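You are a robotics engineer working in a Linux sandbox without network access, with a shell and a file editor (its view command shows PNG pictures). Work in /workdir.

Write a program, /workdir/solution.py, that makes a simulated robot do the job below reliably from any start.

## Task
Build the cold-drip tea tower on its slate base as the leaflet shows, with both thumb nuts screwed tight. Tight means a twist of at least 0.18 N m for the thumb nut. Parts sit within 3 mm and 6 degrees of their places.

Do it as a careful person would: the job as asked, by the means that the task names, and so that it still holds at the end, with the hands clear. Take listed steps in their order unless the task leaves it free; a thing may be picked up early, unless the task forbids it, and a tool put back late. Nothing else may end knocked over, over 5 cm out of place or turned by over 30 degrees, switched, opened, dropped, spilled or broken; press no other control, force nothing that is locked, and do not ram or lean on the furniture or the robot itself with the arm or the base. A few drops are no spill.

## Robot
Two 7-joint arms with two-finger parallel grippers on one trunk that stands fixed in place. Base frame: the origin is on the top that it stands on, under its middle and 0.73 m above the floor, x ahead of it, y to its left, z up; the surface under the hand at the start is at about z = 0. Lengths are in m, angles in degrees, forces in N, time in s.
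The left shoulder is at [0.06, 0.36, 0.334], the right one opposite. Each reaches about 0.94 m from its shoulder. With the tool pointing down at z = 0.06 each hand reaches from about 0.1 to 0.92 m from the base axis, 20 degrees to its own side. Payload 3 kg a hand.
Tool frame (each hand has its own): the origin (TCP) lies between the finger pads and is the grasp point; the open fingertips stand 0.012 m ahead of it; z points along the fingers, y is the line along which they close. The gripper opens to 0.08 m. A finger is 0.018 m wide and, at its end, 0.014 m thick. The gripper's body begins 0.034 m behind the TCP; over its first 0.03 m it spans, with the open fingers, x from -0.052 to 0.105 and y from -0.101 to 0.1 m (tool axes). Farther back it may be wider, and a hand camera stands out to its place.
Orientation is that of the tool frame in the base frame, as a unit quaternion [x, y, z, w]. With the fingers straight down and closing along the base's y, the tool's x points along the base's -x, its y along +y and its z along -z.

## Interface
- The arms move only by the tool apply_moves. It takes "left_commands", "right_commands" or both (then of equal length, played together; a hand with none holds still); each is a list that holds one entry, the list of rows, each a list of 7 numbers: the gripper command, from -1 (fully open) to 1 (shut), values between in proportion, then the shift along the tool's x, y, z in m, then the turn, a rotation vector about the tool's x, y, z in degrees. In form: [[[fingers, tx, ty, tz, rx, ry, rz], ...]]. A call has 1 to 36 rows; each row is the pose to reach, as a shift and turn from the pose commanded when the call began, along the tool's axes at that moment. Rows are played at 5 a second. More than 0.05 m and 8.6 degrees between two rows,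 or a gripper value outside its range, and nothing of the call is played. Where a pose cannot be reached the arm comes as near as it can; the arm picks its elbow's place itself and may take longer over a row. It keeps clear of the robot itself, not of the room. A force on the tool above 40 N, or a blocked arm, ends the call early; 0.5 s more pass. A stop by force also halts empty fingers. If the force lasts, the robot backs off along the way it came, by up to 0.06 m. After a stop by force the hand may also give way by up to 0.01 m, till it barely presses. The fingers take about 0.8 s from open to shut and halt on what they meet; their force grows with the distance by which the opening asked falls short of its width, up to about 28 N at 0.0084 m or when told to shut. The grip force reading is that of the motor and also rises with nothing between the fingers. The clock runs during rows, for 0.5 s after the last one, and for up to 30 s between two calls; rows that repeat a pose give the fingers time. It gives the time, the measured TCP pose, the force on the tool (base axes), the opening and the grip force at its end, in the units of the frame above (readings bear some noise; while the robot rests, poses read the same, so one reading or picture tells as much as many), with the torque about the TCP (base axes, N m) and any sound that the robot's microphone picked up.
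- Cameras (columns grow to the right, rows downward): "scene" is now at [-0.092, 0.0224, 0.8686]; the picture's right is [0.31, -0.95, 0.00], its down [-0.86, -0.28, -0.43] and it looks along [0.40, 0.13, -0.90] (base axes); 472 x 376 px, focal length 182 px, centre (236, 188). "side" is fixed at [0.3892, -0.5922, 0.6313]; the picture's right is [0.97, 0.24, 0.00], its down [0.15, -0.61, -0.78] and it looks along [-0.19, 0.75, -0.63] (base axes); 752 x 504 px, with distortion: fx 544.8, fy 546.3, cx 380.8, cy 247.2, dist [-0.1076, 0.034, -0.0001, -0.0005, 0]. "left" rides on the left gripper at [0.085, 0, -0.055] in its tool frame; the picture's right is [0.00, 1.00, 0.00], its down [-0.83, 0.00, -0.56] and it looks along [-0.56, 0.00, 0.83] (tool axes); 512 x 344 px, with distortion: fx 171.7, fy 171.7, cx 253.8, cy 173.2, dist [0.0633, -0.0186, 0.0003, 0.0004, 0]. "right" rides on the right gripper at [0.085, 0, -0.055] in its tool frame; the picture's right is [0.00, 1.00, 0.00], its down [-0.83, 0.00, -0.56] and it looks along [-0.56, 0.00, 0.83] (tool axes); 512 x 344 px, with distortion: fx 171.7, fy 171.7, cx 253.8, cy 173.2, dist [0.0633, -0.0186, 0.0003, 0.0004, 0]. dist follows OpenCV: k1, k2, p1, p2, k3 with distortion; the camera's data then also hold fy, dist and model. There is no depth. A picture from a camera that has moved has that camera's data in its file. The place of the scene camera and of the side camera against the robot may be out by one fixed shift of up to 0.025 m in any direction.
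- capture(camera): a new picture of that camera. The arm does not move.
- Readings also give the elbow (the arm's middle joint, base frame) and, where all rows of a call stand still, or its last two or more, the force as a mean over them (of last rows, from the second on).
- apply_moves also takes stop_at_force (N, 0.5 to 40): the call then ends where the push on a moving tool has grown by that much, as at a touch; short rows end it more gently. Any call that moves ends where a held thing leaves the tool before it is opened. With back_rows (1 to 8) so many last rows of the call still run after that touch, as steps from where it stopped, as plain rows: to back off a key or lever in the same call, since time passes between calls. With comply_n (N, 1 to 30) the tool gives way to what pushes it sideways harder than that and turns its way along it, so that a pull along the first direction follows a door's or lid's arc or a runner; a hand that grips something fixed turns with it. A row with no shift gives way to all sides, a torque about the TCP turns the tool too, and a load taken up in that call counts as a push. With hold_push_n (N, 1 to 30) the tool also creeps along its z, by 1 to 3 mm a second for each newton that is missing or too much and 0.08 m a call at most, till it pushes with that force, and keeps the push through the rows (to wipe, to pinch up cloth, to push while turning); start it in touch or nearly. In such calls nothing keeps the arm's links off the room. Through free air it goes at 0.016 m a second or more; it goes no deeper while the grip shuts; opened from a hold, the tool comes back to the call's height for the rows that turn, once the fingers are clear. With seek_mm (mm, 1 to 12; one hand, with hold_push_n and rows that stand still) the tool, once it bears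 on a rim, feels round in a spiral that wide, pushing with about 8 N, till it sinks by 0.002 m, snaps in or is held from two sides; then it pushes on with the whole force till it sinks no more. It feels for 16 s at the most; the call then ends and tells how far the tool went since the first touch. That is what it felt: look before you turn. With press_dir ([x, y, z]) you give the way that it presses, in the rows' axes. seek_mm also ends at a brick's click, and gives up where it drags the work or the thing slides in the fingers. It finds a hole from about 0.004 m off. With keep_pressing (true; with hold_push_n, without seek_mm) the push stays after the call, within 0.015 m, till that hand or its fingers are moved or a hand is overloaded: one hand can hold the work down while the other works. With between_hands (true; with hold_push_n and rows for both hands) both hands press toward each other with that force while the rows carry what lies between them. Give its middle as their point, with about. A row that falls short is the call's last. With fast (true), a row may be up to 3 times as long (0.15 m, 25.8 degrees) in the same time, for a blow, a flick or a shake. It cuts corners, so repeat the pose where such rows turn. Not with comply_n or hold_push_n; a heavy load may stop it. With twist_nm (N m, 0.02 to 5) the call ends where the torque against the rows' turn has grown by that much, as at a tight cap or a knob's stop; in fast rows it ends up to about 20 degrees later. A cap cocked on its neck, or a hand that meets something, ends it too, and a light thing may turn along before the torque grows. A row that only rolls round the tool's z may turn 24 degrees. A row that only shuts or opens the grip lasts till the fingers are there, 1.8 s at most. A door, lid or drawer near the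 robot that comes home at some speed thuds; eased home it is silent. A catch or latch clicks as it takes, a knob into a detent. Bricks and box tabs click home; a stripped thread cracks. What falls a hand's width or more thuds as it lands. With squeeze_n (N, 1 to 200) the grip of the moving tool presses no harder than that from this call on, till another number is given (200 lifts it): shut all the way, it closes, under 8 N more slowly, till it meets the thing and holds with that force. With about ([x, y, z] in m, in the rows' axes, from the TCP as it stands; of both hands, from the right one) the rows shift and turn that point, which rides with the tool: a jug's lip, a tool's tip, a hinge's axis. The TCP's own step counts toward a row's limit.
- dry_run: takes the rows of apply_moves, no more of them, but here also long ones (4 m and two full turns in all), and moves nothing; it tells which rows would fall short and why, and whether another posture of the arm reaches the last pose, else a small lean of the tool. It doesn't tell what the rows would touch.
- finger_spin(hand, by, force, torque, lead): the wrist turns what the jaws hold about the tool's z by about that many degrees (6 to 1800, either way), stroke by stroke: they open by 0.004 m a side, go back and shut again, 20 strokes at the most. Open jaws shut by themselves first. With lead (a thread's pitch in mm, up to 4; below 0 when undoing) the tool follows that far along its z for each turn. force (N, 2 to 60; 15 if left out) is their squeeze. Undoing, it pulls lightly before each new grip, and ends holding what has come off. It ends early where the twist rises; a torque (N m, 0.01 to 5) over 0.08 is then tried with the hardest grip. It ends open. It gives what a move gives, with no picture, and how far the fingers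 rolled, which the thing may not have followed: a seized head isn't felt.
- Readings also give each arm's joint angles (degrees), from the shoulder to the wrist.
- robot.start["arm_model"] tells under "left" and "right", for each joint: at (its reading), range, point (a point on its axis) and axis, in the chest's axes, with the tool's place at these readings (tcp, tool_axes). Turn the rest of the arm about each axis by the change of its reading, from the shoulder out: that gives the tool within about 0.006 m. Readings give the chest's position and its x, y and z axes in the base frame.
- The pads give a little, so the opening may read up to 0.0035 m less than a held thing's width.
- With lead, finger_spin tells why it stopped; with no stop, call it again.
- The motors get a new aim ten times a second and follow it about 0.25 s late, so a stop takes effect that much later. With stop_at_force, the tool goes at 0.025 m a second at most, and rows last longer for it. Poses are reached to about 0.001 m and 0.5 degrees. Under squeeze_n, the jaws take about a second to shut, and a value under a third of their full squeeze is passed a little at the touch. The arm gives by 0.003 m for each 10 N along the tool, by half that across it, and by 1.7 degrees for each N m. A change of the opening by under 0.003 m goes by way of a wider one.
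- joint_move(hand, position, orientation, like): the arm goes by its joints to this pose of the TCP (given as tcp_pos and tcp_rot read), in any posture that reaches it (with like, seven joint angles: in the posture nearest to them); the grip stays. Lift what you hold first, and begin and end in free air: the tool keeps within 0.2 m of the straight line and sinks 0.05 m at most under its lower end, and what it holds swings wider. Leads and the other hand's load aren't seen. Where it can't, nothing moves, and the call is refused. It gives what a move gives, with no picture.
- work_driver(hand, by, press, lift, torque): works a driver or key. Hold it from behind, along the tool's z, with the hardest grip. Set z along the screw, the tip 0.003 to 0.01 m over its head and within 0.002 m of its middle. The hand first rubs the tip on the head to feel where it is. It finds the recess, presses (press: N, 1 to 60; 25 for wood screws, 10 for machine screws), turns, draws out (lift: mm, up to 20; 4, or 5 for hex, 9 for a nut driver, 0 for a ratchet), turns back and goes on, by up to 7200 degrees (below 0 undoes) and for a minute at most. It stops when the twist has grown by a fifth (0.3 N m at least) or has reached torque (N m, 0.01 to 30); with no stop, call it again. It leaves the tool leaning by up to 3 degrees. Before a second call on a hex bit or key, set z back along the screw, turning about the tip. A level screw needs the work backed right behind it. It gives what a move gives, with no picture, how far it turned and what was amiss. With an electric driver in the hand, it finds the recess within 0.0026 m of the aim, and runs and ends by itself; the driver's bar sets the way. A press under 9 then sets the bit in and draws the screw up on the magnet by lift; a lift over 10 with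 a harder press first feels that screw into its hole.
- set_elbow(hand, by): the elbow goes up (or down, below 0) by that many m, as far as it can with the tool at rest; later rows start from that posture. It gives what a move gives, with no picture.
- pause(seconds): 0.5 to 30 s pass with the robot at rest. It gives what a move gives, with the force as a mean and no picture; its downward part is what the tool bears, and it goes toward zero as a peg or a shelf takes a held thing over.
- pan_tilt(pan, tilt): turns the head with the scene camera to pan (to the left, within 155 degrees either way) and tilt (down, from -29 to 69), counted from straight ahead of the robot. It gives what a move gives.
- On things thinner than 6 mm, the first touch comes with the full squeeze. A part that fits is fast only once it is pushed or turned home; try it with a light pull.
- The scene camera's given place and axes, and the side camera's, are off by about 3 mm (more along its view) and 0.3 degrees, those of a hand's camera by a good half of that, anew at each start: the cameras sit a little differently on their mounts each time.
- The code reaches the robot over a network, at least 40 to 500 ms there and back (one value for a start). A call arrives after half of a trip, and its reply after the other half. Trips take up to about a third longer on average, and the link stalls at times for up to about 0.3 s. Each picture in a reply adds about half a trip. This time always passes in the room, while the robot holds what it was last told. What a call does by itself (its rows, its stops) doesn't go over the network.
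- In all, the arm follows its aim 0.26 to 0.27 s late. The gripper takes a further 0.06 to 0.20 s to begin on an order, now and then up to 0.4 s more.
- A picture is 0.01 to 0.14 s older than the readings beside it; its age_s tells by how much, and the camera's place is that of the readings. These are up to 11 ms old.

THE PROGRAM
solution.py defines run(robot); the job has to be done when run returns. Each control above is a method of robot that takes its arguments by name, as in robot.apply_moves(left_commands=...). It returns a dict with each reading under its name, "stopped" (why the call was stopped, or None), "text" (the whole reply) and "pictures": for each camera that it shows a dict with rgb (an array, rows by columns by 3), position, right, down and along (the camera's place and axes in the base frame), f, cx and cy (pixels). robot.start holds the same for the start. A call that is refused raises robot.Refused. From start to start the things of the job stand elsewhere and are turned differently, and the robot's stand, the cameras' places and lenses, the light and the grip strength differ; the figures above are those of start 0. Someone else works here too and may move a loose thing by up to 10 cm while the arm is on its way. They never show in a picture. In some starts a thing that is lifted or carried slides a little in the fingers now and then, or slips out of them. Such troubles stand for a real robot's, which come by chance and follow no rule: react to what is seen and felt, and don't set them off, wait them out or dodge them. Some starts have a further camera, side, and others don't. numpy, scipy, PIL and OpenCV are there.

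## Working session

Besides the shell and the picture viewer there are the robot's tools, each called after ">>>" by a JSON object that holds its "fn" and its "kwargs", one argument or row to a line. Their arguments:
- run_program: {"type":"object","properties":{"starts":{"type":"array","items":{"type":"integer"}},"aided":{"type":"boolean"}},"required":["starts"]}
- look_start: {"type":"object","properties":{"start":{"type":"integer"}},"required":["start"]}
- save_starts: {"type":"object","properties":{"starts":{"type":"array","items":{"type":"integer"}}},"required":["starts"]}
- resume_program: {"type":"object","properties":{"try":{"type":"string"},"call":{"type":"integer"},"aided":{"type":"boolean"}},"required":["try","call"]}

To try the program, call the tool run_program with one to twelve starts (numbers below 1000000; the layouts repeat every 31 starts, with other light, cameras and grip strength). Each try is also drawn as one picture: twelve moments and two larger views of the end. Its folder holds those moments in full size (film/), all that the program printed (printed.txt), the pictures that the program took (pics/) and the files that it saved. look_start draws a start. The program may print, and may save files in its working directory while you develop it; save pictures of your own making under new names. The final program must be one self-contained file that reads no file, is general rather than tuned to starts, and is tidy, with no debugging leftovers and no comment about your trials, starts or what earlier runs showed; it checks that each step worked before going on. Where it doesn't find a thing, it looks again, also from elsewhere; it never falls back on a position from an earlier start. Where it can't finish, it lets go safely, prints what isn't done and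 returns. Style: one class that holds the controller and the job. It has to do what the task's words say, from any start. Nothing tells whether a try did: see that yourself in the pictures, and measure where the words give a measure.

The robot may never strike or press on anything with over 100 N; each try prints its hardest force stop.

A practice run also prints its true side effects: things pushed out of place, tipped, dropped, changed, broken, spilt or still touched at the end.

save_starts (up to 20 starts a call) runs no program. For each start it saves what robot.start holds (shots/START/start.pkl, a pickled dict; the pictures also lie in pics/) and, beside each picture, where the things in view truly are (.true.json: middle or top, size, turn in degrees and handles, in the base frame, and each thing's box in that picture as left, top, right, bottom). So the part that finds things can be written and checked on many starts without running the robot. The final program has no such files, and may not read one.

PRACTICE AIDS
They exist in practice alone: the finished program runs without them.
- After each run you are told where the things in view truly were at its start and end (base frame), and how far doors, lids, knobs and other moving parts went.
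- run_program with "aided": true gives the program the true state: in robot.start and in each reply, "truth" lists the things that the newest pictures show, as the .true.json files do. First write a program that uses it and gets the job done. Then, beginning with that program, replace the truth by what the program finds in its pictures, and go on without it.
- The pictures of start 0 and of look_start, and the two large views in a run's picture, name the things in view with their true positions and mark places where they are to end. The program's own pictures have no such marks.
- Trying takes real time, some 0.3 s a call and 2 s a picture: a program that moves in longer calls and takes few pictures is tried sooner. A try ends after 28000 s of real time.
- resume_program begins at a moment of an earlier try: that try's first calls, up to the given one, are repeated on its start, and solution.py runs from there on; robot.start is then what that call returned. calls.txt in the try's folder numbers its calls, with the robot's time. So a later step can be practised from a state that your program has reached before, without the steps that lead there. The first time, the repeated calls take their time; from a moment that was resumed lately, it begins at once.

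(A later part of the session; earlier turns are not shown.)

```bash
cd /workdir && cat src/a_head.py src/b_shapes.py src/c_init.py src/d_motion.py
```

```text
"""Builds the cold-drip tea tower with two arms and their hand cameras."""
import cv2
import numpy as np
from scipy.spatial.transform import Rotation

HANDS = ("left", "right")
SIDE = {"left": 1.0, "right": -1.0}
SHOULDER = {hand: np.array([0.06, 0.36 * SIDE[hand], 0.334]) for hand in HANDS}
LINKS = np.array([(0, 0, 0), (0, 0, 0), (0, 0, .316), (.0825, 0, 0), (-.0825, 0, .384), (0, 0, 0), (-.088, 0, .207)])
UP = np.array([0.0, 0.0, 1.0])
ALL_ROUND = np.arange(0.0, 360, 10)

# Balls that cover an arm: link, centre in the link's frame, radius.  Link 6 is the tool.
ARM_BALLS = (
    [(0, 0, y, 0, .066) for y in (-.065, .065)]
    + [(2, 0, 0, z, .066) for z in (-.2, -.1)]
    + [(3, 0, y, 0, .068) for y in (-.05, .05)]
    + [(4, 0, 0, z, .07) for z in (-.3, -.22)]
    + [(4, 0, y, z, r) for y, z, r in ((.04, -.14, .06), (.07, -.07, .055), (.075, 0, .062), (0, 0, .062))]
    + [(5, -.088, 0, z, .058) for z in (-.01, .035)]
    + [(6, 0, 0, -.14, .05), (6, 0, .07, -.138, .034), (6, 0, -.07, -.138, .034)]
    + [(6, 0, y, -.098, .032) for y in np.linspace(-.075, .075, 7)]
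    + [(6, 0, y, -.07, .025) for y in np.linspace(-.08, .08, 7)]
    + [(6, x, y, -.044, .01) for x in (-.011, .011) for y in np.linspace(-.092, .092, 14)]
    + [(6, -.037, y, z, .018) for y in (-.018, .018) for z in (-.072, -.095)]
    + [(6, .094, 0, -.068, .025), (6, .065, 0, -.085, .012), (6, .045, 0, -.096, .012)]
)
# Balls of one finger: distance from its pad, place along the tool's z, radius.
FINGER_BALLS = ((.007, .004, .008), (.009, -.006, .009), (.014, -.017, .011), (.015, -.027, .012))
# Convex pieces of one finger as its camera sees them; a corner is (half width, distance from the pad, tool z).
HAND_HULLS = (((.0095, 0, .0125), (.0095, .0145, .0125), (.0095, 0, -.007), (.0095, .0145, -.007)),
              ((.0095, .008, -.005), (.0095, .0145, -.005), (.011, .016, -.028), (.011, .027, -.026)),
              ((.011, .002, -.03), (.011, .027, -.026), (.011, 0, -.038), (.011, .027, -.038)))
PALM_EDGE = np.array([0.018, 0, -0.0365])
MOUNT_SLACK = np.array([.002, .002, .002, .003, .003, .003])
CAMERA = np.array([[0.085, 0, -0.055], [-0.56, 0, 0.83]])
# How far a fit may move a thing that stands on the table, and a little more for what the arm's readings miss.
FLAT = np.array([.002, .002, 0, 0, 0, .02])
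STEADY = np.array([0, 0, .001, .002, .002, 0])
# Where a part feels for its seat, in turn: mm along the tool's x (what its camera judges worst) and y, and a yaw in degrees.
NUDGES = np.array([(0, 0, 0), (1.1, 0, 0), (-1.1, 0, 0), (0, .5, .5), (0, -.5, -.5), (.5, -1.1, .5), (-.5, 1.1, -.5),
                   (2.2, .5, 0), (-2.2, -.5, 0), (-1, -1.2, .5), (1, 1.2, -.5), (2.2, -.9, -.5), (-2.2, .9, .5),
                   (3.3, 0, 0), (-3.3, 0, 0), (0, 2.2, 1), (0, -2.2, -1), (1.6, 2.2, 0), (-1.6, -2.2, 0),
                   (1.6, -2.2, 0), (-1.6, 2.2, 0)]) * (0.001, 0.001, 1)

# Each part in mm: radius, height, lowest place of the fingertips on it, width between the pads.
PARTS = {
    "yoke": (39, 14, 2.5, 13.5), "drip valve": (27, 40, 20, 53.5), "pillar": (13.5, 90, 78, 26),
    "leaf chamber": (29.5, 68, 44, 49), "carafe": (36, 80, 64, 47), "water globe": (36, 74, 63, 51),
    "lid": (28, 27, 13.5, 16.5), "filter": (21, 78, 66, 12.5), "thumb nut": (13.5, 21, 4.5, 26),
}
PARTS = {kind: np.array(sizes) / 1000 for kind, sizes in PARTS.items()}
# The leaflet's steps: the part, its place along the base, and the height of its foot as it enters and at rest.
STEPS = (
    ("carafe", 0, .024, .020), ("pillar", -.07, .139, .020), ("pillar", .07, .139, .020), ("yoke", 0, .139, .110),
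    ("thumb nut", -.07, .139, .131), ("thumb nut", .07, .139, .131), ("leaf chamber", 0, .124, .104),
    ("filter", 0, .172, .109), ("drip valve", 0, .172, .164), ("water globe", 0, .204, .194), ("lid", 0, .268, .261),
)
TABLE = (-0.08, 0.68, -0.47, 0.66)
# Where each camera stands to see the whole table: x, y, yaw.
SURVEY = {"left": ((.47, .42, 0), (.25, .45, 0), (.2, .1, -45), (.45, .12, -20)), "right": ((.45, -.2, 0), (.2, -.15, 45))}
LEANS = (0, 15, -15, 25, -25, 35, -35, 45, 55, 60)
LIFT = 0.1
# The nuts: the height of a tight one's foot, the height of the grip on it, and its thread's lead in mm.
NUT_TIGHT, NUT_GRIP, LEAD = 0.124, 0.144, 1.25

# What the cameras see of each thing: a colour and its drums, in mm.  A drum is (x, half length, half width, radius,
# foot, top); a negative radius makes it a hole.
SHAPES = {
    "base": {"grey": [(0, 99.7, 59.8, 0, 0, 20)],
             "brass": [(0, 0, 0, 36.4, 22, 23), (0, 0, 0, -33.6, 22, 23), (-70, 0, 0, 3.7, 20, 138), (70, 0, 0, 3.7, 20, 138)]},
    "carafe": {"dark": [(0, 0, 0, 23.7, 67.8, 80)]},
    "pillar": {"wood": [(0, 0, 0, 13.3, 1.5, 8.3), (0, 0, 0, 9.6, 8.3, 82.8), (0, 0, 0, 13.3, 82.8, 89.5)]},
    "yoke": {"wood": [(0, 0, 0, 39, 0, 14), (0, 70, 0, 17, 0, 14), (0, 0, 0, -26, 0, 14)]},
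    "thumb nut": {"brass": [(0, 0, 0, 9.7, 0, 5.6), (0, 0, 0, 13.4, 5.6, 18.8), (0, 0, 0, 11.6, 18.8, 20.2),
                            (0, 0, 0, 9.5, 20.2, 21.6)]},
    "leaf chamber": {"dark": [(0, 0, 0, 24.9, 65, 68)], "cork": [(0, 0, 0, 29, 20.2, 32.5)]},
    "filter": {"white": [(0, 0, 0, 20.6, 4.3, 7.8)]},
    "drip valve": {"solid": [(0, 0, 0, 20.5, 0, 9.2), (0, 0, 0, 26.9, 9.2, 40.6)]},
    "water globe": {"dark": [(0, 0, 0, 25.7, 64.2, 73.7)]},
    "lid": {"wood": [(0, 0, 0, 22, 0, 8.6), (0, 0, 0, 27.9, 8.6, 12), (0, 0, 0, 8.5, 12, 27)]},
}
# How each thing is told from the rest: the step of the search in mm, the yaws to try, and level loops of
# (colour, share of the loop that shows it, or below 0 that must not, x, half length, half width, radius, height).
SIGNS = {
    "base": (12, range(0, 180, 12), [("grey", .8, 0, 90, 50, 0, 20), ("grey", -.6, 0, 100, 60, 12, 12)]),
    "leaflet": (10, range(-12, 13, 3), [("pale", .9, -88, 0, 205, 0, 14), ("pale", -.8, -106, 0, 205, 0, 0),
                                        ("pale", .9, -50, 0, 205, 0, 80)]),
    "carafe": (4, [0], [("dark", .8, 0, 0, 0, 22.5, 76), ("dark", -.9, 0, 0, 0, 11, 76), ("green", .3, 0, 0, 0, 23, 71),
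                        ("blue", -.4, 0, 0, 0, 23, 71), ("wood", -.5, 0, 0, 0, 22.5, 76)]),
    "pillar": (5, [0], [("wood", .9, 0, 0, 0, 9, 88), ("wood", .9, 0, 0, 0, 4, 60), ("wood", .9, 0, 0, 0, 4, 30),
                        ("wood", .9, 0, 0, 0, 8, 5), ("wood", -.9, 0, 0, 0, 21, 88), ("wood", -.9, 0, 0, 0, 26, 5)]),
    "yoke": (7, range(0, 180, 12), [("wood", .9, 0, 0, 0, 32.5, 12), ("wood", -.8, 0, 0, 0, 10, 7),
                                    ("wood", .9, -62, 16, 0, 8, 12), ("wood", .9, 62, 16, 0, 8, 12),
                                    ("wood", -.6, 0, 50, 0, 52, 7)]),
    "thumb nut": (5, [0], [("brass", .9, 0, 0, 0, 3, 15), ("brass", .9, 0, 0, 0, 9.5, 15), ("brass", -.3, 0, 0, 0, 24, 12),
                           ("table", .7, 0, 0, 0, 24, 12)]),
    "leaf chamber": (4, [0], [("dark", .7, 0, 0, 0, 23.5, 66), ("cork", .5, 0, 0, 0, 27.5, 27), ("cork", -.8, 0, 0, 0, 39, 27),
                              ("wood", -.4, 0, 0, 0, 23.5, 66), ("grey", -.6, 0, 0, 0, 20, 40), ("wood", -.4, 0, 0, 0, 10, 27)]),
    "filter": (6, [0], [("white", .8, 0, 0, 0, 15, 5), ("white", -.6, 0, 0, 0, 29, 3)]),
    "drip valve": (6, [0], [("grey", .8, 0, 0, 0, 21, 40), ("grey", .8, 0, 0, 0, 9, 40), ("grey", -.6, 0, 0, 0, 36, 38),
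                            ("solid", .9, 0, 0, 0, 21, 14)]),
    "water globe": (4, [0], [("dark", .7, 0, 0, 0, 24.5, 71), ("dark", -.9, 0, 0, 0, 12, 71), ("blue", .25, 0, 0, 0, 25, 68),
                             ("green", -.6, 0, 0, 0, 25, 68), ("wood", -.5, 0, 0, 0, 24.5, 71)]),
    "lid": (6, [0], [("wood", .9, 0, 0, 0, 22, 11), ("wood", .9, 0, 0, 0, 9, 11), ("wood", -.6, 0, 0, 0, 38, 9)]),
}

# The tilts at which a fallen part comes to rest; for each, in mm, the height of its middle and the grip's place on its axis.
RESTS = {
    "carafe": {90: (36, 79)}, "pillar": {90: (13.5, 88)}, "thumb nut": {90: (13.5, 17), 180: (10.5, 12)},
    "filter": {101: (14, 74)}, "water globe": {58: (36, 78)},
}
# How fallen parts look, by kind and tilt.  A last number tilts a loop.
SHAPES.update({
    ("carafe", 90): {"green": [(0, 0, 0, 24, 68, 77.5)]},
    ("filter", 101): {"pale": [(0, 0, 0, 20.6, 1, 7), (0, 0, 0, 2.3, 7, 67), (0, 0, 0, 6.2, 67, 78)]},
    ("water globe", 58): {"blue": [(0, 0, 0, 26, 63, 72)]},
})
SIGNS.update({
    ("carafe", 90): (5, range(0, 360, 15), [("green", .6, 33, 0, 0, 23.5, 36, 90), ("green", -.6, 12, 0, 20, 1, 36),
                                            ("dark", .4, -38, 0, 0, 29, 36, 90)]),
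    ("pillar", 90): (7, range(0, 180, 12), [("wood", .9, 0, 36, 0, 4, 13), ("wood", -.5, 0, 40, 0, 22, 10),
                                            ("table", .7, 0, 40, 0, 22, 10)]),
    ("filter", 101): (5, range(0, 360, 10), [("pale", .8, -33, 0, 0, 13, 20, 101), ("pale", .7, 32, 0, 0, 3, 8),
                                             ("pale", .5, 0, 22, 0, 1, 14), ("table", .8, 10, 18, 0, 15, 10)]),
    ("water globe", 58): (5, range(0, 360, 15), [("blue", .6, 26, 0, 0, 25.5, 52, 58), ("blue", -.6, -5, 0, 0, 12, 33)]),
})


class TeaTower:
    def __init__(self, robot):
        self.robot = robot
        self.state = dict(robot.start)
        self.limits = np.radians(robot.start["arm_model"]["left"]["range"])
        self.order = {hand: self.pose(hand) for hand in HANDS}
        self.opening = {hand: 0.08 for hand in HANDS}
        self.load = {hand: None for hand in HANDS}
        self.mount = {hand: np.zeros(6) for hand in HANDS}
        self.leaflet = None
        self.base = None
        self.loose = []
        self.built = []
        self.held = None
        self.barred = []
        self.decoys = []
        self.upset = set()

    # ------------------------------------------------------------------ kinematics

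    @staticmethod
    def turn(axis, angle):
        """Rotation matrices about y or z, for any array of angles in radians."""
        c, s = np.cos(angle), np.sin(angle)
        o, l = np.zeros_like(c), np.ones_like(c)
        rows = (c, -s, o, s, c, o, o, o, l) if axis == "z" else (c, o, s, o, l, o, -s, o, c)
        return np.stack(rows, -1).reshape(np.shape(angle) + (3, 3))

    def attitude(self, yaw, lean=0.0):
        """The tool pointing down, turned by yaw; a positive lean raises its camera."""
        yaw, lean = np.broadcast_arrays(np.radians(yaw), np.radians(lean))
        return self.turn("z", yaw) @ self.turn("y", np.pi + lean)

    @staticmethod
    def yaw_and_lean(rot):
        return np.degrees(np.arctan2(-rot[0, 1], rot[1, 1])), np.degrees(np.arctan2(rot[2, 0], -rot[2, 2]))

    @staticmethod
    def bearing(hand, point):
        offset = np.asarray(point)[..., :2] - SHOULDER[hand][:2]
        return np.degrees(np.arctan2(offset[..., 1], offset[..., 0]))

    def twist(self, hand, point, yaw):
        """The yaw counted from the arm's own direction, within the range of the last joint."""
        middle = -45 * SIDE[hand]
        return (yaw - self.bearing(hand, point) - middle + 180) % 360 - 180 + middle

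    def frames(self, hand, joints):
        """Origins (n, 7, 3) and axes (n, 7, 3, 3) of the links for n postures."""
        origin = np.tile(SHOULDER[hand], (len(joints), 1))
        axes = np.tile(np.eye(3), (len(joints), 1, 1))
        origins, rotations = [], []
        for i, link in enumerate(LINKS):
            origin = origin + axes @ link
            axes = axes @ (self.turn("y", joints[:, i]) if i % 2 else self.turn("z", -SIDE[hand] * joints[:, i]))
            origins.append(origin)
            rotations.append(axes)
        return np.stack(origins, 1), np.stack(rotations, 1)

    def solve(self, hand, joints, points, rots, rounds):
        """The postures nearest to the given ones that reach the poses, and their room to the joint limits."""
        low, high = self.limits.T
        for _ in range(rounds + 1):
            origins, axes = self.frames(hand, joints)
            spin = -SIDE[hand] * axes[:, :, :, 2]
            spin[:, 1::2] = axes[:, 1::2, :, 1]
            jacobian = np.concatenate([np.cross(spin, origins[:, 6:] - origins), 0.3 * spin], 2)
            error = np.hstack([points - origins[:, 6],
                               0.3 * Rotation.from_matrix(rots @ axes[:, 6].transpose(0, 2, 1)).as_rotvec()])
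            for _ in range(2):
                square = jacobian.transpose(0, 2, 1) @ jacobian + 1e-5 * np.eye(6)
                step = (jacobian @ np.linalg.solve(square, error[..., None]))[..., 0]
                held = ((joints <= low) & (step < 0)) | ((joints >= high) & (step > 0))
                if not held.any():
                    break
                jacobian[held] = 0
            joints = np.clip(joints + step / np.maximum(1, np.abs(step).max(1, keepdims=True) / 0.4), low, high)
        room = np.degrees(np.minimum(joints - low, high - joints))
        room[:, 3] = np.minimum(room[:, 3], np.degrees(joints[:, 3]) - 40)
        return joints, np.where(np.linalg.norm(error, axis=1) < 0.002, room.min(1), -90.0)

    def posture(self, hand, points, yaws, leans):
        """Elbow-up postures for the poses, and their room to the joint limits in degrees."""
        seed = np.tile([0.0, 10, 0, 130, 0, 40, 0], (len(points), 1))
        seed[:, 0] = -SIDE[hand] * self.bearing(hand, points)
        seed[:, 6] = SIDE[hand] * self.twist(hand, points, yaws)
        rots = self.attitude(yaws, leans)
        joints, room = self.solve(hand, np.radians(seed), points, rots, 14)
        for who, point, rot in self.barred:
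            room[(who == hand) & (np.linalg.norm((points - point)[:, :2], axis=1) < 0.03) & ((rots * rot).sum((1, 2)) > 2.9)] = -90
        return joints, room

    # ------------------------------------------------------------------ clearance

    def balls(self, hand, joints, opening, load=None):
        """Centres (n, m, 3) and radii (m) of the balls that cover the arm and its load."""
        rows = ARM_BALLS + [(6, 0, s * (opening / 2 + y), z, r) for s in (-1, 1) for y, z, r in FINGER_BALLS]
        rows = np.array(rows + [(6, *ball) for ball in (load or [])])
        origins, axes = self.frames(hand, joints)
        link = rows[:, 0].astype(int)
        return origins[:, link] + np.einsum("nmij,mj->nmi", axes[:, link], rows[:, 1:4]), rows[:, 4]

    @staticmethod
    def distance(points, solids):
        """Distance from points to the nearest upright solid (x, y, yaw, half x, half y, rounding, foot, top)."""
        nearest = np.full(points.shape[:-1], np.inf)
        for x, y, yaw, half_x, half_y, rounding, foot, top in solids:
            dx, dy = points[..., 0] - x, points[..., 1] - y
            if half_x or half_y:
                c, s = np.cos(np.radians(yaw)), np.sin(np.radians(yaw))
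                dx, dy = np.abs(c * dx + s * dy) - half_x, np.abs(c * dy - s * dx) - half_y
                across = np.hypot(np.maximum(dx, 0), np.maximum(dy, 0)) + np.minimum(np.maximum(dx, dy), 0) - rounding
            else:
                across = np.hypot(dx, dy) - rounding
            along = np.maximum(foot - points[..., 2], points[..., 2] - top)
            outside = np.hypot(np.maximum(across, 0), np.maximum(along, 0))
            nearest = np.minimum(nearest, outside + np.minimum(np.maximum(across, along), 0))
        return nearest

    @staticmethod
    def stand():
        """The mast and the arms' feet, with the room that the robot keeps round them."""
        solids = [(0, 0, 0, 0, 0, .055, 0, .09), (-.02, 0, 0, .09, .03, 0, .08, .11)]
        solids += [(-0.15 * (z + .075), 0, 0, 0, 0, .025 if z < .34 else .008, z, z + .05) for z in np.arange(.1, .8, .05)]
        for x, y, _ in SHOULDER.values():
            solids += [(x, y, 0, 0, 0, .064, 0, .3), (x - .085, y, 0, .07, .095, 0, 0, .03), (x - .07, y, 0, .07, .07, 0, 0, .13),
                       (x, y, 0, 0, 0, .096, .03, .14), (x, y, 0, 0, 0, .072, 0, .06)]
        return solids

    def robot_solids(self, hand, other_joints=None):
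        """The stand and the other arm."""
        other = HANDS[hand == "left"]
        centres, radii = self.balls(other, self.joints(other)[None] if other_joints is None else other_joints, 0.08)
        return self.stand() + [(x, y, 0, 0, 0, r, z - .8 * r, z + .8 * r) for (x, y, z), r in zip(centres[0], radii) if r > .024]

    def clearance(self, hand, joints, solids, opening, load=None):
        """For each posture, the gap between the moving arm and the solids, the table or its own shoulder."""
        centres, radii = self.balls(hand, joints, opening, load)
        gaps = self.distance(centres[:, 4:], solids) - radii[4:]
        table = (centres[..., 2] - radii)[:, :len(ARM_BALLS)].min(1)
        own = np.linalg.norm(centres[:, 8:, None] - centres[:, None, :4], axis=3) - radii[8:, None] - radii[:4]
        return np.minimum(np.minimum(gaps.min(1), table), own.min((1, 2)) + 0.03)

    # ------------------------------------------------------------------ moving

    def call(self, control, **arguments):
        reply = getattr(self.robot, control)(**arguments)
        self.state.update(reply)
        return reply

    def pose(self, hand):
        return np.array(self.state[hand + "_tcp_pos"]), Rotation.from_quat(self.state[hand + "_tcp_rot"]).as_matrix()

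    def joints(self, hand):
        return np.radians(self.state[hand + "_joint angles"])

    def play(self, hand, poses, **options):
        """Moves the tool through the poses, one row each; returns why it was stopped, or None.

        Rows count from the pose last ordered, which the arm meets only to about a millimetre, so that pose is kept.
        """
        grip = float(np.clip(1 - self.opening[hand] / 0.04, -1, 1))
        for first in range(0, len(poses), 36):
            point, rot = self.order[hand]
            part = poses[first:first + 36]
            rows = [[grip, *(rot.T @ (p - point)).tolist(), *Rotation.from_matrix(rot.T @ r).as_rotvec(degrees=True).tolist()]
                    for p, r in part]
            stopped = self.call("apply_moves", **{hand + "_commands": [rows]}, **options)["stopped"]
            miss = self.gap(self.pose(hand), part[-1])
            self.order[hand] = self.pose(hand) if stopped or miss > 0.0025 or "comply_n" in options else part[-1]
            self.check_grip(hand)
            if stopped or miss > 0.008:
                return stopped or "not there"
        return None

    @staticmethod
    def gap(a, b):
        """How far apart two poses are, with a turn counted as the way of a point 0.1 m off its axis."""
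        return max(np.linalg.norm(a[0] - b[0]), 0.1 * Rotation.from_matrix(a[1].T @ b[1]).magnitude())

    def check_grip(self, hand):
        """Notices a part that has left the fingers."""
        if self.held and self.held["hand"] == hand:
            part = self.held["part"]
            if self.state[hand + "_gripper_force"] < 3 or self.state[hand + "_grip_width"] < PARTS[part["kind"]][3] - 0.006:
                self.load[hand] = self.held = None
                self.lose(part, "slipped out of the fingers")

    def line(self, start, end, step):
        """Poses along a straight line, no more than step apart."""
        turn = Rotation.from_matrix(start[1].T @ end[1]).as_rotvec()
        count = int(max(np.linalg.norm(end[0] - start[0]) / step, np.linalg.norm(turn) / 0.1) + 0.999) or 1
        return [(start[0] + (end[0] - start[0]) * t, start[1] @ Rotation.from_rotvec(turn * t).as_matrix())
                for t in np.arange(1, count + 1) / count]

    def slide(self, hand, point, rot=None, step=0.02, **options):
        end = np.array(point, float), self.order[hand][1] if rot is None else rot
        return self.play(hand, self.line(self.order[hand], end, step), **options)

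    def within_reach(self, hand, way):
        """Pushes rows of (radius, bearing, height, twist, lean) out or in till the wrist can follow."""
        way = way.copy()
        twist, lean = np.radians(way[:, 3]), np.radians(way[:, 4])
        out = np.sin(lean) * np.cos(twist)
        flat = np.sqrt(1 - out ** 2)
        rise = way[:, 2] + 0.207 * np.cos(lean) + 0.088 * out * np.cos(lean) / flat - 0.334
        aside = (0.207 + 0.088 * out / flat) * np.sin(lean) * np.sin(twist)
        near, far = (np.sqrt(np.maximum(reach ** 2 - rise ** 2 - aside ** 2, 0.01)) for reach in (0.24, 0.69))
        offset = 0.207 * out - 0.088 * flat
        way[:, 0] = np.clip(way[:, 0], near - offset, far - offset)
        return way

    def polar(self, hand, point, yaw, lean):
        radius = np.linalg.norm(point[:2] - SHOULDER[hand][:2])
        return np.array([radius, self.bearing(hand, point), point[2], self.twist(hand, point, yaw), lean])

    def sweep(self, hand, corners, step):
        """Poses along arcs round the shoulder through the corners, easing into each."""
        ways = []
        for a, b in zip(corners, corners[1:]):
            change = b - a
            length = np.linalg.norm([change[0], np.radians(change[1]) * max(a[0], b[0]), change[2]])
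            angle = np.hypot(change[1] + change[3], change[4])
            if length > 1e-4 or angle > 0.1:
                count = int(1.2 * max(length / step, angle / 7.5)) + 2
                t = np.arange(1, count + 1) / count
                ways.append(a + np.outer(t - 0.19 * np.sin(2 * np.pi * t) / (2 * np.pi), change))
        way = np.vstack(ways) if ways else corners[-1][None]
        way[:-1] = self.within_reach(hand, way[:-1])
        bearing = np.radians(way[:, 1])
        points = np.column_stack([SHOULDER[hand][0] + way[:, 0] * np.cos(bearing),
                                  SHOULDER[hand][1] + way[:, 0] * np.sin(bearing), way[:, 2]])
        return list(zip(points, self.attitude(way[:, 1] + way[:, 3], way[:, 4])))

    def follow(self, hand, joints, poses):
        """The postures that the arm is expected to pass, or None where it could not follow."""
        passed = []
        for point, rot in poses:
            joints, room = self.solve(hand, joints.reshape(1, 7), point[None], rot[None], 3)
            if room[0] < 0:
                return None
            passed.append(joints[0])
        return np.array(passed)

    def route(self, hand, point, yaw, lean, solids):
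        """The lowest way over everything to the pose; failing that, the one with the widest gap."""
        start = self.polar(hand, self.order[hand][0], *self.yaw_and_lean(self.order[hand][1]))
        end = self.polar(hand, point, yaw, lean)
        step = 0.028 if self.load[hand] else 0.04
        best, widest = None, -np.inf
        heights = [z for z in np.arange(0.1, 0.5, 0.04) if z > min(start[2], end[2])]
        for radius, height in [(None, None)] + [(radius, z) for radius in (None, 0.33, 0.5, 0.62) for z in heights]:
            corners = [start, end]
            if height is not None:
                over = np.array(corners)
                over[:, 2] = np.maximum(height, over[:, 2])
                middle = [] if radius is None else [np.array([radius, *corner[1:]]) for corner in over]
                corners = [start, *self.within_reach(hand, np.array([over[0], *middle, over[1]])), end]
            poses = [self.order[hand]]
            for pose in self.sweep(hand, corners, step):
                poses += self.line(poses[-1], pose, 0.044) if self.apart(poses[-1], pose) else [pose]
            joints = self.follow(hand, self.joints(hand), poses)
            if joints is None:
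                continue
            gaps = self.clearance(hand, joints, solids, self.opening[hand], self.load[hand])
            points = np.array([p for p, _ in poses])
            away = np.minimum(np.linalg.norm(points - points[0], axis=1) * 0.3 + gaps[0],
                              np.linalg.norm(points - points[-1], axis=1) * 0.3 + gaps[-1])
            tight = gaps < np.minimum(0.025, away - 0.002)
            if not tight.any():
                return poses[1:]
            if gaps[tight].min() > max(widest, min(0.002, gaps[0] - 0.003)):
                best, widest = poses[1:], gaps[tight].min()
        return best

    @staticmethod
    def apart(a, b):
        return np.linalg.norm(a[0] - b[0]) > 0.045 or Rotation.from_matrix(a[1].T @ b[1]).magnitude() > 0.14
```

```bash
cd /workdir && cat src/e_vision.py
```

```text
    # ------------------------------------------------------------------ pictures

    def project(self, view, points, mount=None):
        """Pixels of points in the base frame, allowing for how the camera sits on its mount."""
        mount = self.mount[view["hand"]] if mount is None else mount
        axes = cv2.Rodrigues(mount[3:])[0] @ np.array([view["right"], view["down"], view["along"]])
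        local = (points @ axes.T - (axes @ view["position"] + mount[:3])).astype(points.dtype)
        depth = np.maximum(local[..., 2], 1e-4)
        x, y = local[..., 0] / depth, local[..., 1] / depth
        k1, k2, p1, p2, _ = map(float, view["dist"])
        square = np.minimum(x * x + y * y, 4.4)
        scale = 1 + square * (k1 + k2 * square) + 2 * np.clip(p1 * y + p2 * x, -0.01, 0.01)
        return np.stack([(x * scale + p2 * square) * view["f"] + view["cx"] - 0.5,
                         (y * scale + p1 * square) * view["fy"] + view["cy"] - 0.5], -1)

    @staticmethod
    def sample(image, pixels):
        """The image's values at an (n, m, 2) array of pixels; zero outside it."""
        return cv2.remap(image, np.clip(pixels, -9, 9999).astype(np.float32), None, cv2.INTER_LINEAR)

    def develop(self, hand, picture, tool, opening):
        """Adds to a picture what the hand leaves free of it and how well each pixel matches each colour."""
        view = dict(picture, hand=hand, tool=tool, rgb=picture["rgb"].astype(np.float32))
        free = np.ones(view["rgb"].shape[:2], np.float32)
        for corners in HAND_HULLS:
            for side in (-1, 1):
                local = np.array([(x * half, side * (y + opening / 2), z) for half, y, z in corners for x in (-1, 1)])
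                pixels = self.project(view, tool[0] + local @ tool[1].T)
                cv2.fillConvexPoly(free, cv2.convexHull(np.round(pixels).astype(np.int32)), 0)
        free[int(self.project(view, tool[0] + tool[1] @ PALM_EDGE)[1]):] = 0
        view["free"] = cv2.erode(free, np.ones((3, 3)), borderValue=0)

        logs = np.log(cv2.GaussianBlur(view["rgb"], (0, 0), 0.6) + 6)
        tints = np.dstack([logs[..., 0] - logs[..., 1], logs[..., 2] - logs[..., 1], logs.mean(2)])
        spots = self.project(view, np.stack(np.meshgrid(np.arange(0, .56, .005), np.arange(-.42, .62, .005), 0.0), -1)[:, :, 0])
        ground = self.sample(tints, spots)[self.sample(view["free"], spots) > 0.9]
        greenish = ground[(ground[:, 0] < -0.03) & (ground[:, 1] < -0.06)]
        tints -= np.median(greenish if len(greenish) > 50 else ground, axis=0)
        groove = cv2.morphologyEx(tints[..., 2], cv2.MORPH_BLACKHAT, np.ones((23, 23)))
        bare = (np.abs(tints[..., 0] - 0.01) < 0.06) & (np.abs(tints[..., 1] + 0.06) < 0.12) & (groove < 0.2) & (free > 0)
        bare = cv2.erode(bare.astype(np.float32), np.ones((3, 3)))[..., None]
        table = cv2.stackBlur(bare * tints, (61, 61)) / (cv2.stackBlur(bare, (61, 61))[..., None] + 0.01)
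        red, blue, light = np.moveaxis(tints - table, 2, 0)

        def above(values, low, high):
            return np.clip((values - low) / (high - low), 0, 1)

        neutral = above(blue + 0.5 * red, 0.07, 0.15) * above(red, -0.03, 0.03) * above(red, 0.27, 0.2)
        colours = {
            "wood": above(red, 0.15, 0.3) * above(red + 0.5 * blue, 0.04, 0.14),
            "brass": above(blue, -0.12, -0.3) * above(red, 0.06, 0.14) * above(red + 0.5 * blue, 0.22, 0.12),
            "cork": above(red, 0.07, 0.15) * above(blue, 0.06, 0) * above(blue, -0.45, -0.3) * above(red, 0.42, 0.32),
            "green": above(red, -0.06, -0.2) * above(blue, 0.04, -0.02),
            "blue": above(blue - red, 0.12, 0.3) * above(red, 0.03, -0.03) * above(blue, 0.02, 0.1),
            "grey": neutral * above(light, 0.1, -0.1),
            "white": neutral * above(light, 0, 0.2),
            "pale": above(red, 0.04, 0.09) * above(red, 0.3, 0.22) * above(blue, -0.06, 0),
            "dark": above(groove, 0.1, 0.6),
            "table": above(np.abs(red), 0.11, 0.06) * above(blue, 0.1, 0.05) * above(blue, -0.3, -0.2),
        }
        colours["solid"] = np.maximum(colours["grey"], np.maximum(colours["brass"], above(light, -0.7, -1.1)))
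        view["colours"] = {name: (image * view["free"]).astype(np.float32) for name, image in colours.items()}
        return view

    def likeness(self, loops, views, spots):
        """How much the pictures look like a thing's loops at each of the spots (x, y, yaw)."""
        cos, sin = (f(np.radians(spots[:, 2:])).astype(np.float32) for f in (np.cos, np.sin))
        product, shown = np.ones((len(views), len(spots))), np.ones((len(views), len(spots)))
        for colour, share, *sizes in loops:
            x, half_x, half_y, radius, height = np.array(sizes[:5]) / 1000
            loop = self.loop(0, half_x, half_y, radius, int(6 + 250 * (radius + half_x + half_y)))
            loop = (loop @ self.turn("y", np.radians(sum(sizes[5:]))).T + (x, 0, height)).astype(np.float32)
            points = np.empty((len(spots), len(loop), 3), np.float32)
            points[..., 0] = spots[:, :1] + cos * loop[:, 0] - sin * loop[:, 1]
            points[..., 1] = spots[:, 1:2] + sin * loop[:, 0] + cos * loop[:, 1]
            points[..., 2] = loop[:, 2]
            for i, view in enumerate(views):
                pixels = self.project(view, points)
                free = self.sample(view["free"], pixels).sum(1)
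                mean = self.sample(view["colours"][colour], pixels).sum(1) / (free + 1e-3)
                product[i] *= np.clip(mean / share + (share < 0), 0.04, 1)
                shown[i] = np.minimum(shown[i], (free / len(loop)) ** 2)
        return (np.sqrt(product) * shown).sum(0) / (shown.sum(0) + 0.15)

    def search(self, signs, views, window, avoid=(), count=1):
        """The likeliest spots for a thing in a window (left, right, low y, high y), as (likeness, spot)."""
        step, yaws, loops = signs
        step /= 1000
        grid = np.stack(np.meshgrid(np.arange(window[0], window[1], step), np.arange(window[2], window[3], step), yaws), -1)
        spots = grid.reshape(-1, 3)
        spots = spots[self.distance(spots * (1, 1, 0) + 0.005 * UP, avoid) > 0.008]
        if not len(spots):
            return []
        # The first loop alone weeds out most spots.
        for tested in (loops[:1], loops):
            scores = np.concatenate([self.likeness(tested, views, part) for part in np.array_split(spots, len(spots) // 3000 + 1)])
            kept = scores >= min(0.25, 0.9 * scores.max())
            spots, scores = spots[kept], scores[kept]
        fine = np.linspace(-1, 1, 7)
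        nudges = np.stack(np.meshgrid(fine * step, fine * step, fine * (yaws[1] - yaws[0]) if yaws[1:] else 0), -1).reshape(-1, 3)
        found = []
        for _ in range(count + 3):
            near = spots[np.argmax(scores)] + nudges
            values = self.likeness(loops, views, near)
            spot = np.average(near, axis=0, weights=np.exp(60 * (values - values.max())))
            found.append((values.max(), spot))
            scores[np.linalg.norm(spots[:, :2] - spot[:2], axis=1) < 0.027] = 0
        return sorted(found, key=lambda item: -item[0])[:count]

    # ------------------------------------------------------------------ outlines

    @staticmethod
    def loop(x, half_x, half_y, radius, count):
        """Evenly spaced points round a rectangle with rounded corners, in the plane z = 0."""
        angle = np.linspace(0.001, 2 * np.pi + 0.001, 241)
        normal = np.column_stack([np.cos(angle), np.sin(angle), 0 * angle])
        path = np.sign(normal) * (half_x, half_y, 0) + radius * normal + (x, 0, 0)
        length = np.r_[0, np.cumsum(np.linalg.norm(np.diff(path, axis=0), axis=1))]
        return np.column_stack([np.interp((np.arange(count) + 0.3) / count * length[-1], length, c) for c in path.T])

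    @staticmethod
    def covered(drums, eye, points, before=False):
        """Whether the rays from the eye through the points meet the drums; with before, ahead of the points."""
        feet, tops = drums[:, 4], drums[:, 5]
        levels = np.concatenate([feet + 1e-6, tops - 1e-6, np.arange(feet.min() + 1e-4, tops.max(), 0.0025)])
        rays = points - eye
        # Each ray is tried at those levels, and where it passes nearest to the axis.
        shares = np.column_stack([(levels - eye[2]) / rays[:, 2:], -rays[:, :2] @ eye[:2] / (rays[:, :2] ** 2).sum(1)])
        xs, ys, zs = (eye[i] + rays[:, i:i + 1] * shares for i in range(3))
        inside = np.zeros(shares.shape, bool)
        for x, half_x, half_y, radius, foot, top in drums[np.argsort(drums[:, 3] < 0, kind="stable")]:
            span = (zs > foot) & (zs < top)
            gap = np.hypot(np.maximum(np.abs(xs[span] - x) - half_x, 0), np.maximum(np.abs(ys[span]) - half_y, 0))
            inside[span] = inside[span] | (gap <= radius) if radius >= 0 else inside[span] & (gap > -radius)
        return (inside & (shares < (0.992 if before else np.inf))).any(1)

    def outline(self, drums, eye):
        """Points on the outline of the drums as seen from the eye, and their outward directions."""
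        points, tangents = [], []
        for x, half_x, half_y, radius, foot, top in drums:
            radius = abs(radius)
            rim = self.loop(x, half_x, half_y, radius, int(30 + 1500 * radius + 1000 * (half_x + half_y)))
            along = np.roll(rim, 1, axis=0) - np.roll(rim, -1, axis=0)
            for z in (foot, top):
                points.append(rim + z * UP)
                tangents.append(along)
            away = np.hypot(eye[0] - x, eye[1])
            if away > radius and not half_x:
                heights = np.arange(foot + 0.002, top, 0.003)
                for angle in np.arctan2(eye[1], eye[0] - x) + np.arccos(radius / away) * np.array([-1, 1]):
                    points.append(np.outer(heights, UP) + (x + radius * np.cos(angle), radius * np.sin(angle), 0))
                    tangents.append(np.tile(UP, (len(heights), 1)))
        points = np.vstack(points)
        across = np.cross(np.vstack(tangents), points - eye)
        across /= np.linalg.norm(across, axis=1, keepdims=True)
        sign = self.covered(drums, eye, points - 3e-4 * across) * 1.0 - self.covered(drums, eye, points + 3e-4 * across)
        return points[sign != 0], (across * sign[:, None])[sign != 0]

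    def edges(self, shape, place, view, reach):
        """For the outline of a shape at a place: its points, the edge pixels found near them, normals and weights."""
        steps = np.arange(-reach - 3, reach + 3.1, 0.5)
        eye = place[1].T @ (view["position"] - place[0])
        found = [np.zeros((0, 8))]
        for colour, drums in shape.items():
            points, across = self.outline(np.array(drums) / 1000, eye)
            # The slate's lower edges are lost in its shadow.
            shown = (points[:, 2] > 0.019) | (colour != "grey")
            for other in shape:
                if other not in (colour, "dark"):
                    shown &= ~self.covered(np.array(shape[other]) / 1000, eye, points, before=True)
            if not shown.any():
                continue
            points, across = points[shown], across[shown]
            pixels = self.project(view, place[0] + points @ place[1].T)
            normals = self.project(view, place[0] + (points + 1e-4 * across) @ place[1].T) - pixels
            normals /= np.linalg.norm(normals, axis=1, keepdims=True) + 1e-9
            lines = pixels[:, None] + steps[:, None] * normals[:, None]
            rgb, match, free = (self.sample(image, lines) for image in (view["rgb"], view["colours"][colour], view["free"]))
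            slope = np.linalg.norm(rgb[:, 4:-2] - rgb[:, 2:-4], axis=2) / (rgb.mean((1, 2))[:, None] + 30)
            gate = np.clip(match[:, :-6] - match[:, 6:], 0, 1) * (np.minimum(free[:, :-6], free[:, 6:]) > 0.9)
            offsets = steps[3:-3]
            best = np.argmax(np.minimum(slope, 0.5) * gate * np.exp(-0.5 * (offsets / reach) ** 2), axis=1)
            offset = offsets[best]
            for _ in range(3):
                pull = slope ** 3 * np.exp(-0.5 * ((offsets - offset[:, None]) / 0.9) ** 2) + 1e-12
                offset = pull @ offsets / pull.sum(1)
            each = np.arange(len(best))
            weight = np.minimum(2 * gate[each, best], 1) * np.minimum(slope[each, best] / 0.15, 1)
            seen = free[:, len(steps) // 2] > 0.9
            found.append(np.column_stack([points, pixels + offset[:, None] * normals, normals, weight])[seen])
        return np.vstack(found)

    def fit(self, shape, place, views, slack, reaches=(5, 2.5, 2), pivot=np.zeros(3), level=False, calibrate=False):
        """Moves a shape, within the slack of each of its six freedoms, till its outline lies on the pictures' edges.

        Returns the place and the share of the outline that was met.  The freedoms count along the shape's own axes,
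        or with level along the base frame's.  With calibrate, the cameras' mounts move too.
        """
        spread = np.concatenate([slack, [0.5, 0.5], np.tile(MOUNT_SLACK, 2) * calibrate])
        change = np.zeros(len(spread))

        def shifted(change):
            shift, spin = change[:6].reshape(2, 3) @ (place[1] if level else np.eye(3))
            turn = cv2.Rodrigues(spin)[0]
            return self.joined(place, (shift + pivot - turn @ pivot, turn))

        def misses(change, edges):
            origin, axes = shifted(change)
            parts = []
            for view, edge in zip(views, edges):
                i = HANDS.index(view["hand"])
                pixels = self.project(view, origin + edge[:, :3] @ axes.T, self.mount[view["hand"]] + change[8 + 6 * i:14 + 6 * i])
                parts.append(((edge[:, 3:5] - pixels) * edge[:, 5:7]).sum(1) - change[6 + i])
            return np.concatenate(parts)

        loose = np.flatnonzero(spread)
        mounts = dict(self.mount)
        for reach in reaches:
            self.mount = {hand: mounts[hand] + change[8 + 6 * i:14 + 6 * i] for i, hand in enumerate(HANDS)}
            edges = [self.edges(shape, shifted(change), view, reach) for view in views]
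            self.mount = mounts
            weights = np.concatenate([edge[:, 7] for edge in edges])
            miss = misses(change, edges)
            slopes = np.column_stack([miss - misses(change + 0.01 * spread * (np.arange(len(spread)) == i), edges)
                                      for i in loose]) * 100
            step = np.zeros(len(loose))
            for width in np.geomspace(reach, 0.35 * reach, 5):
                trust = weights / (1 + ((miss - slopes @ step) / width) ** 2) ** 2
                step = np.linalg.solve((slopes.T * trust) @ slopes + np.eye(len(loose)),
                                       (slopes.T * trust) @ miss - change[loose] / spread[loose])
            change[loose] += step * spread[loose]
        self.mount = {hand: mounts[hand] + change[8 + 6 * i:14 + 6 * i] for i, hand in enumerate(HANDS)}
        met = weights * (np.abs(miss - slopes @ step) < 1)
        return shifted(change), met.sum() / max(len(met), 30)
```

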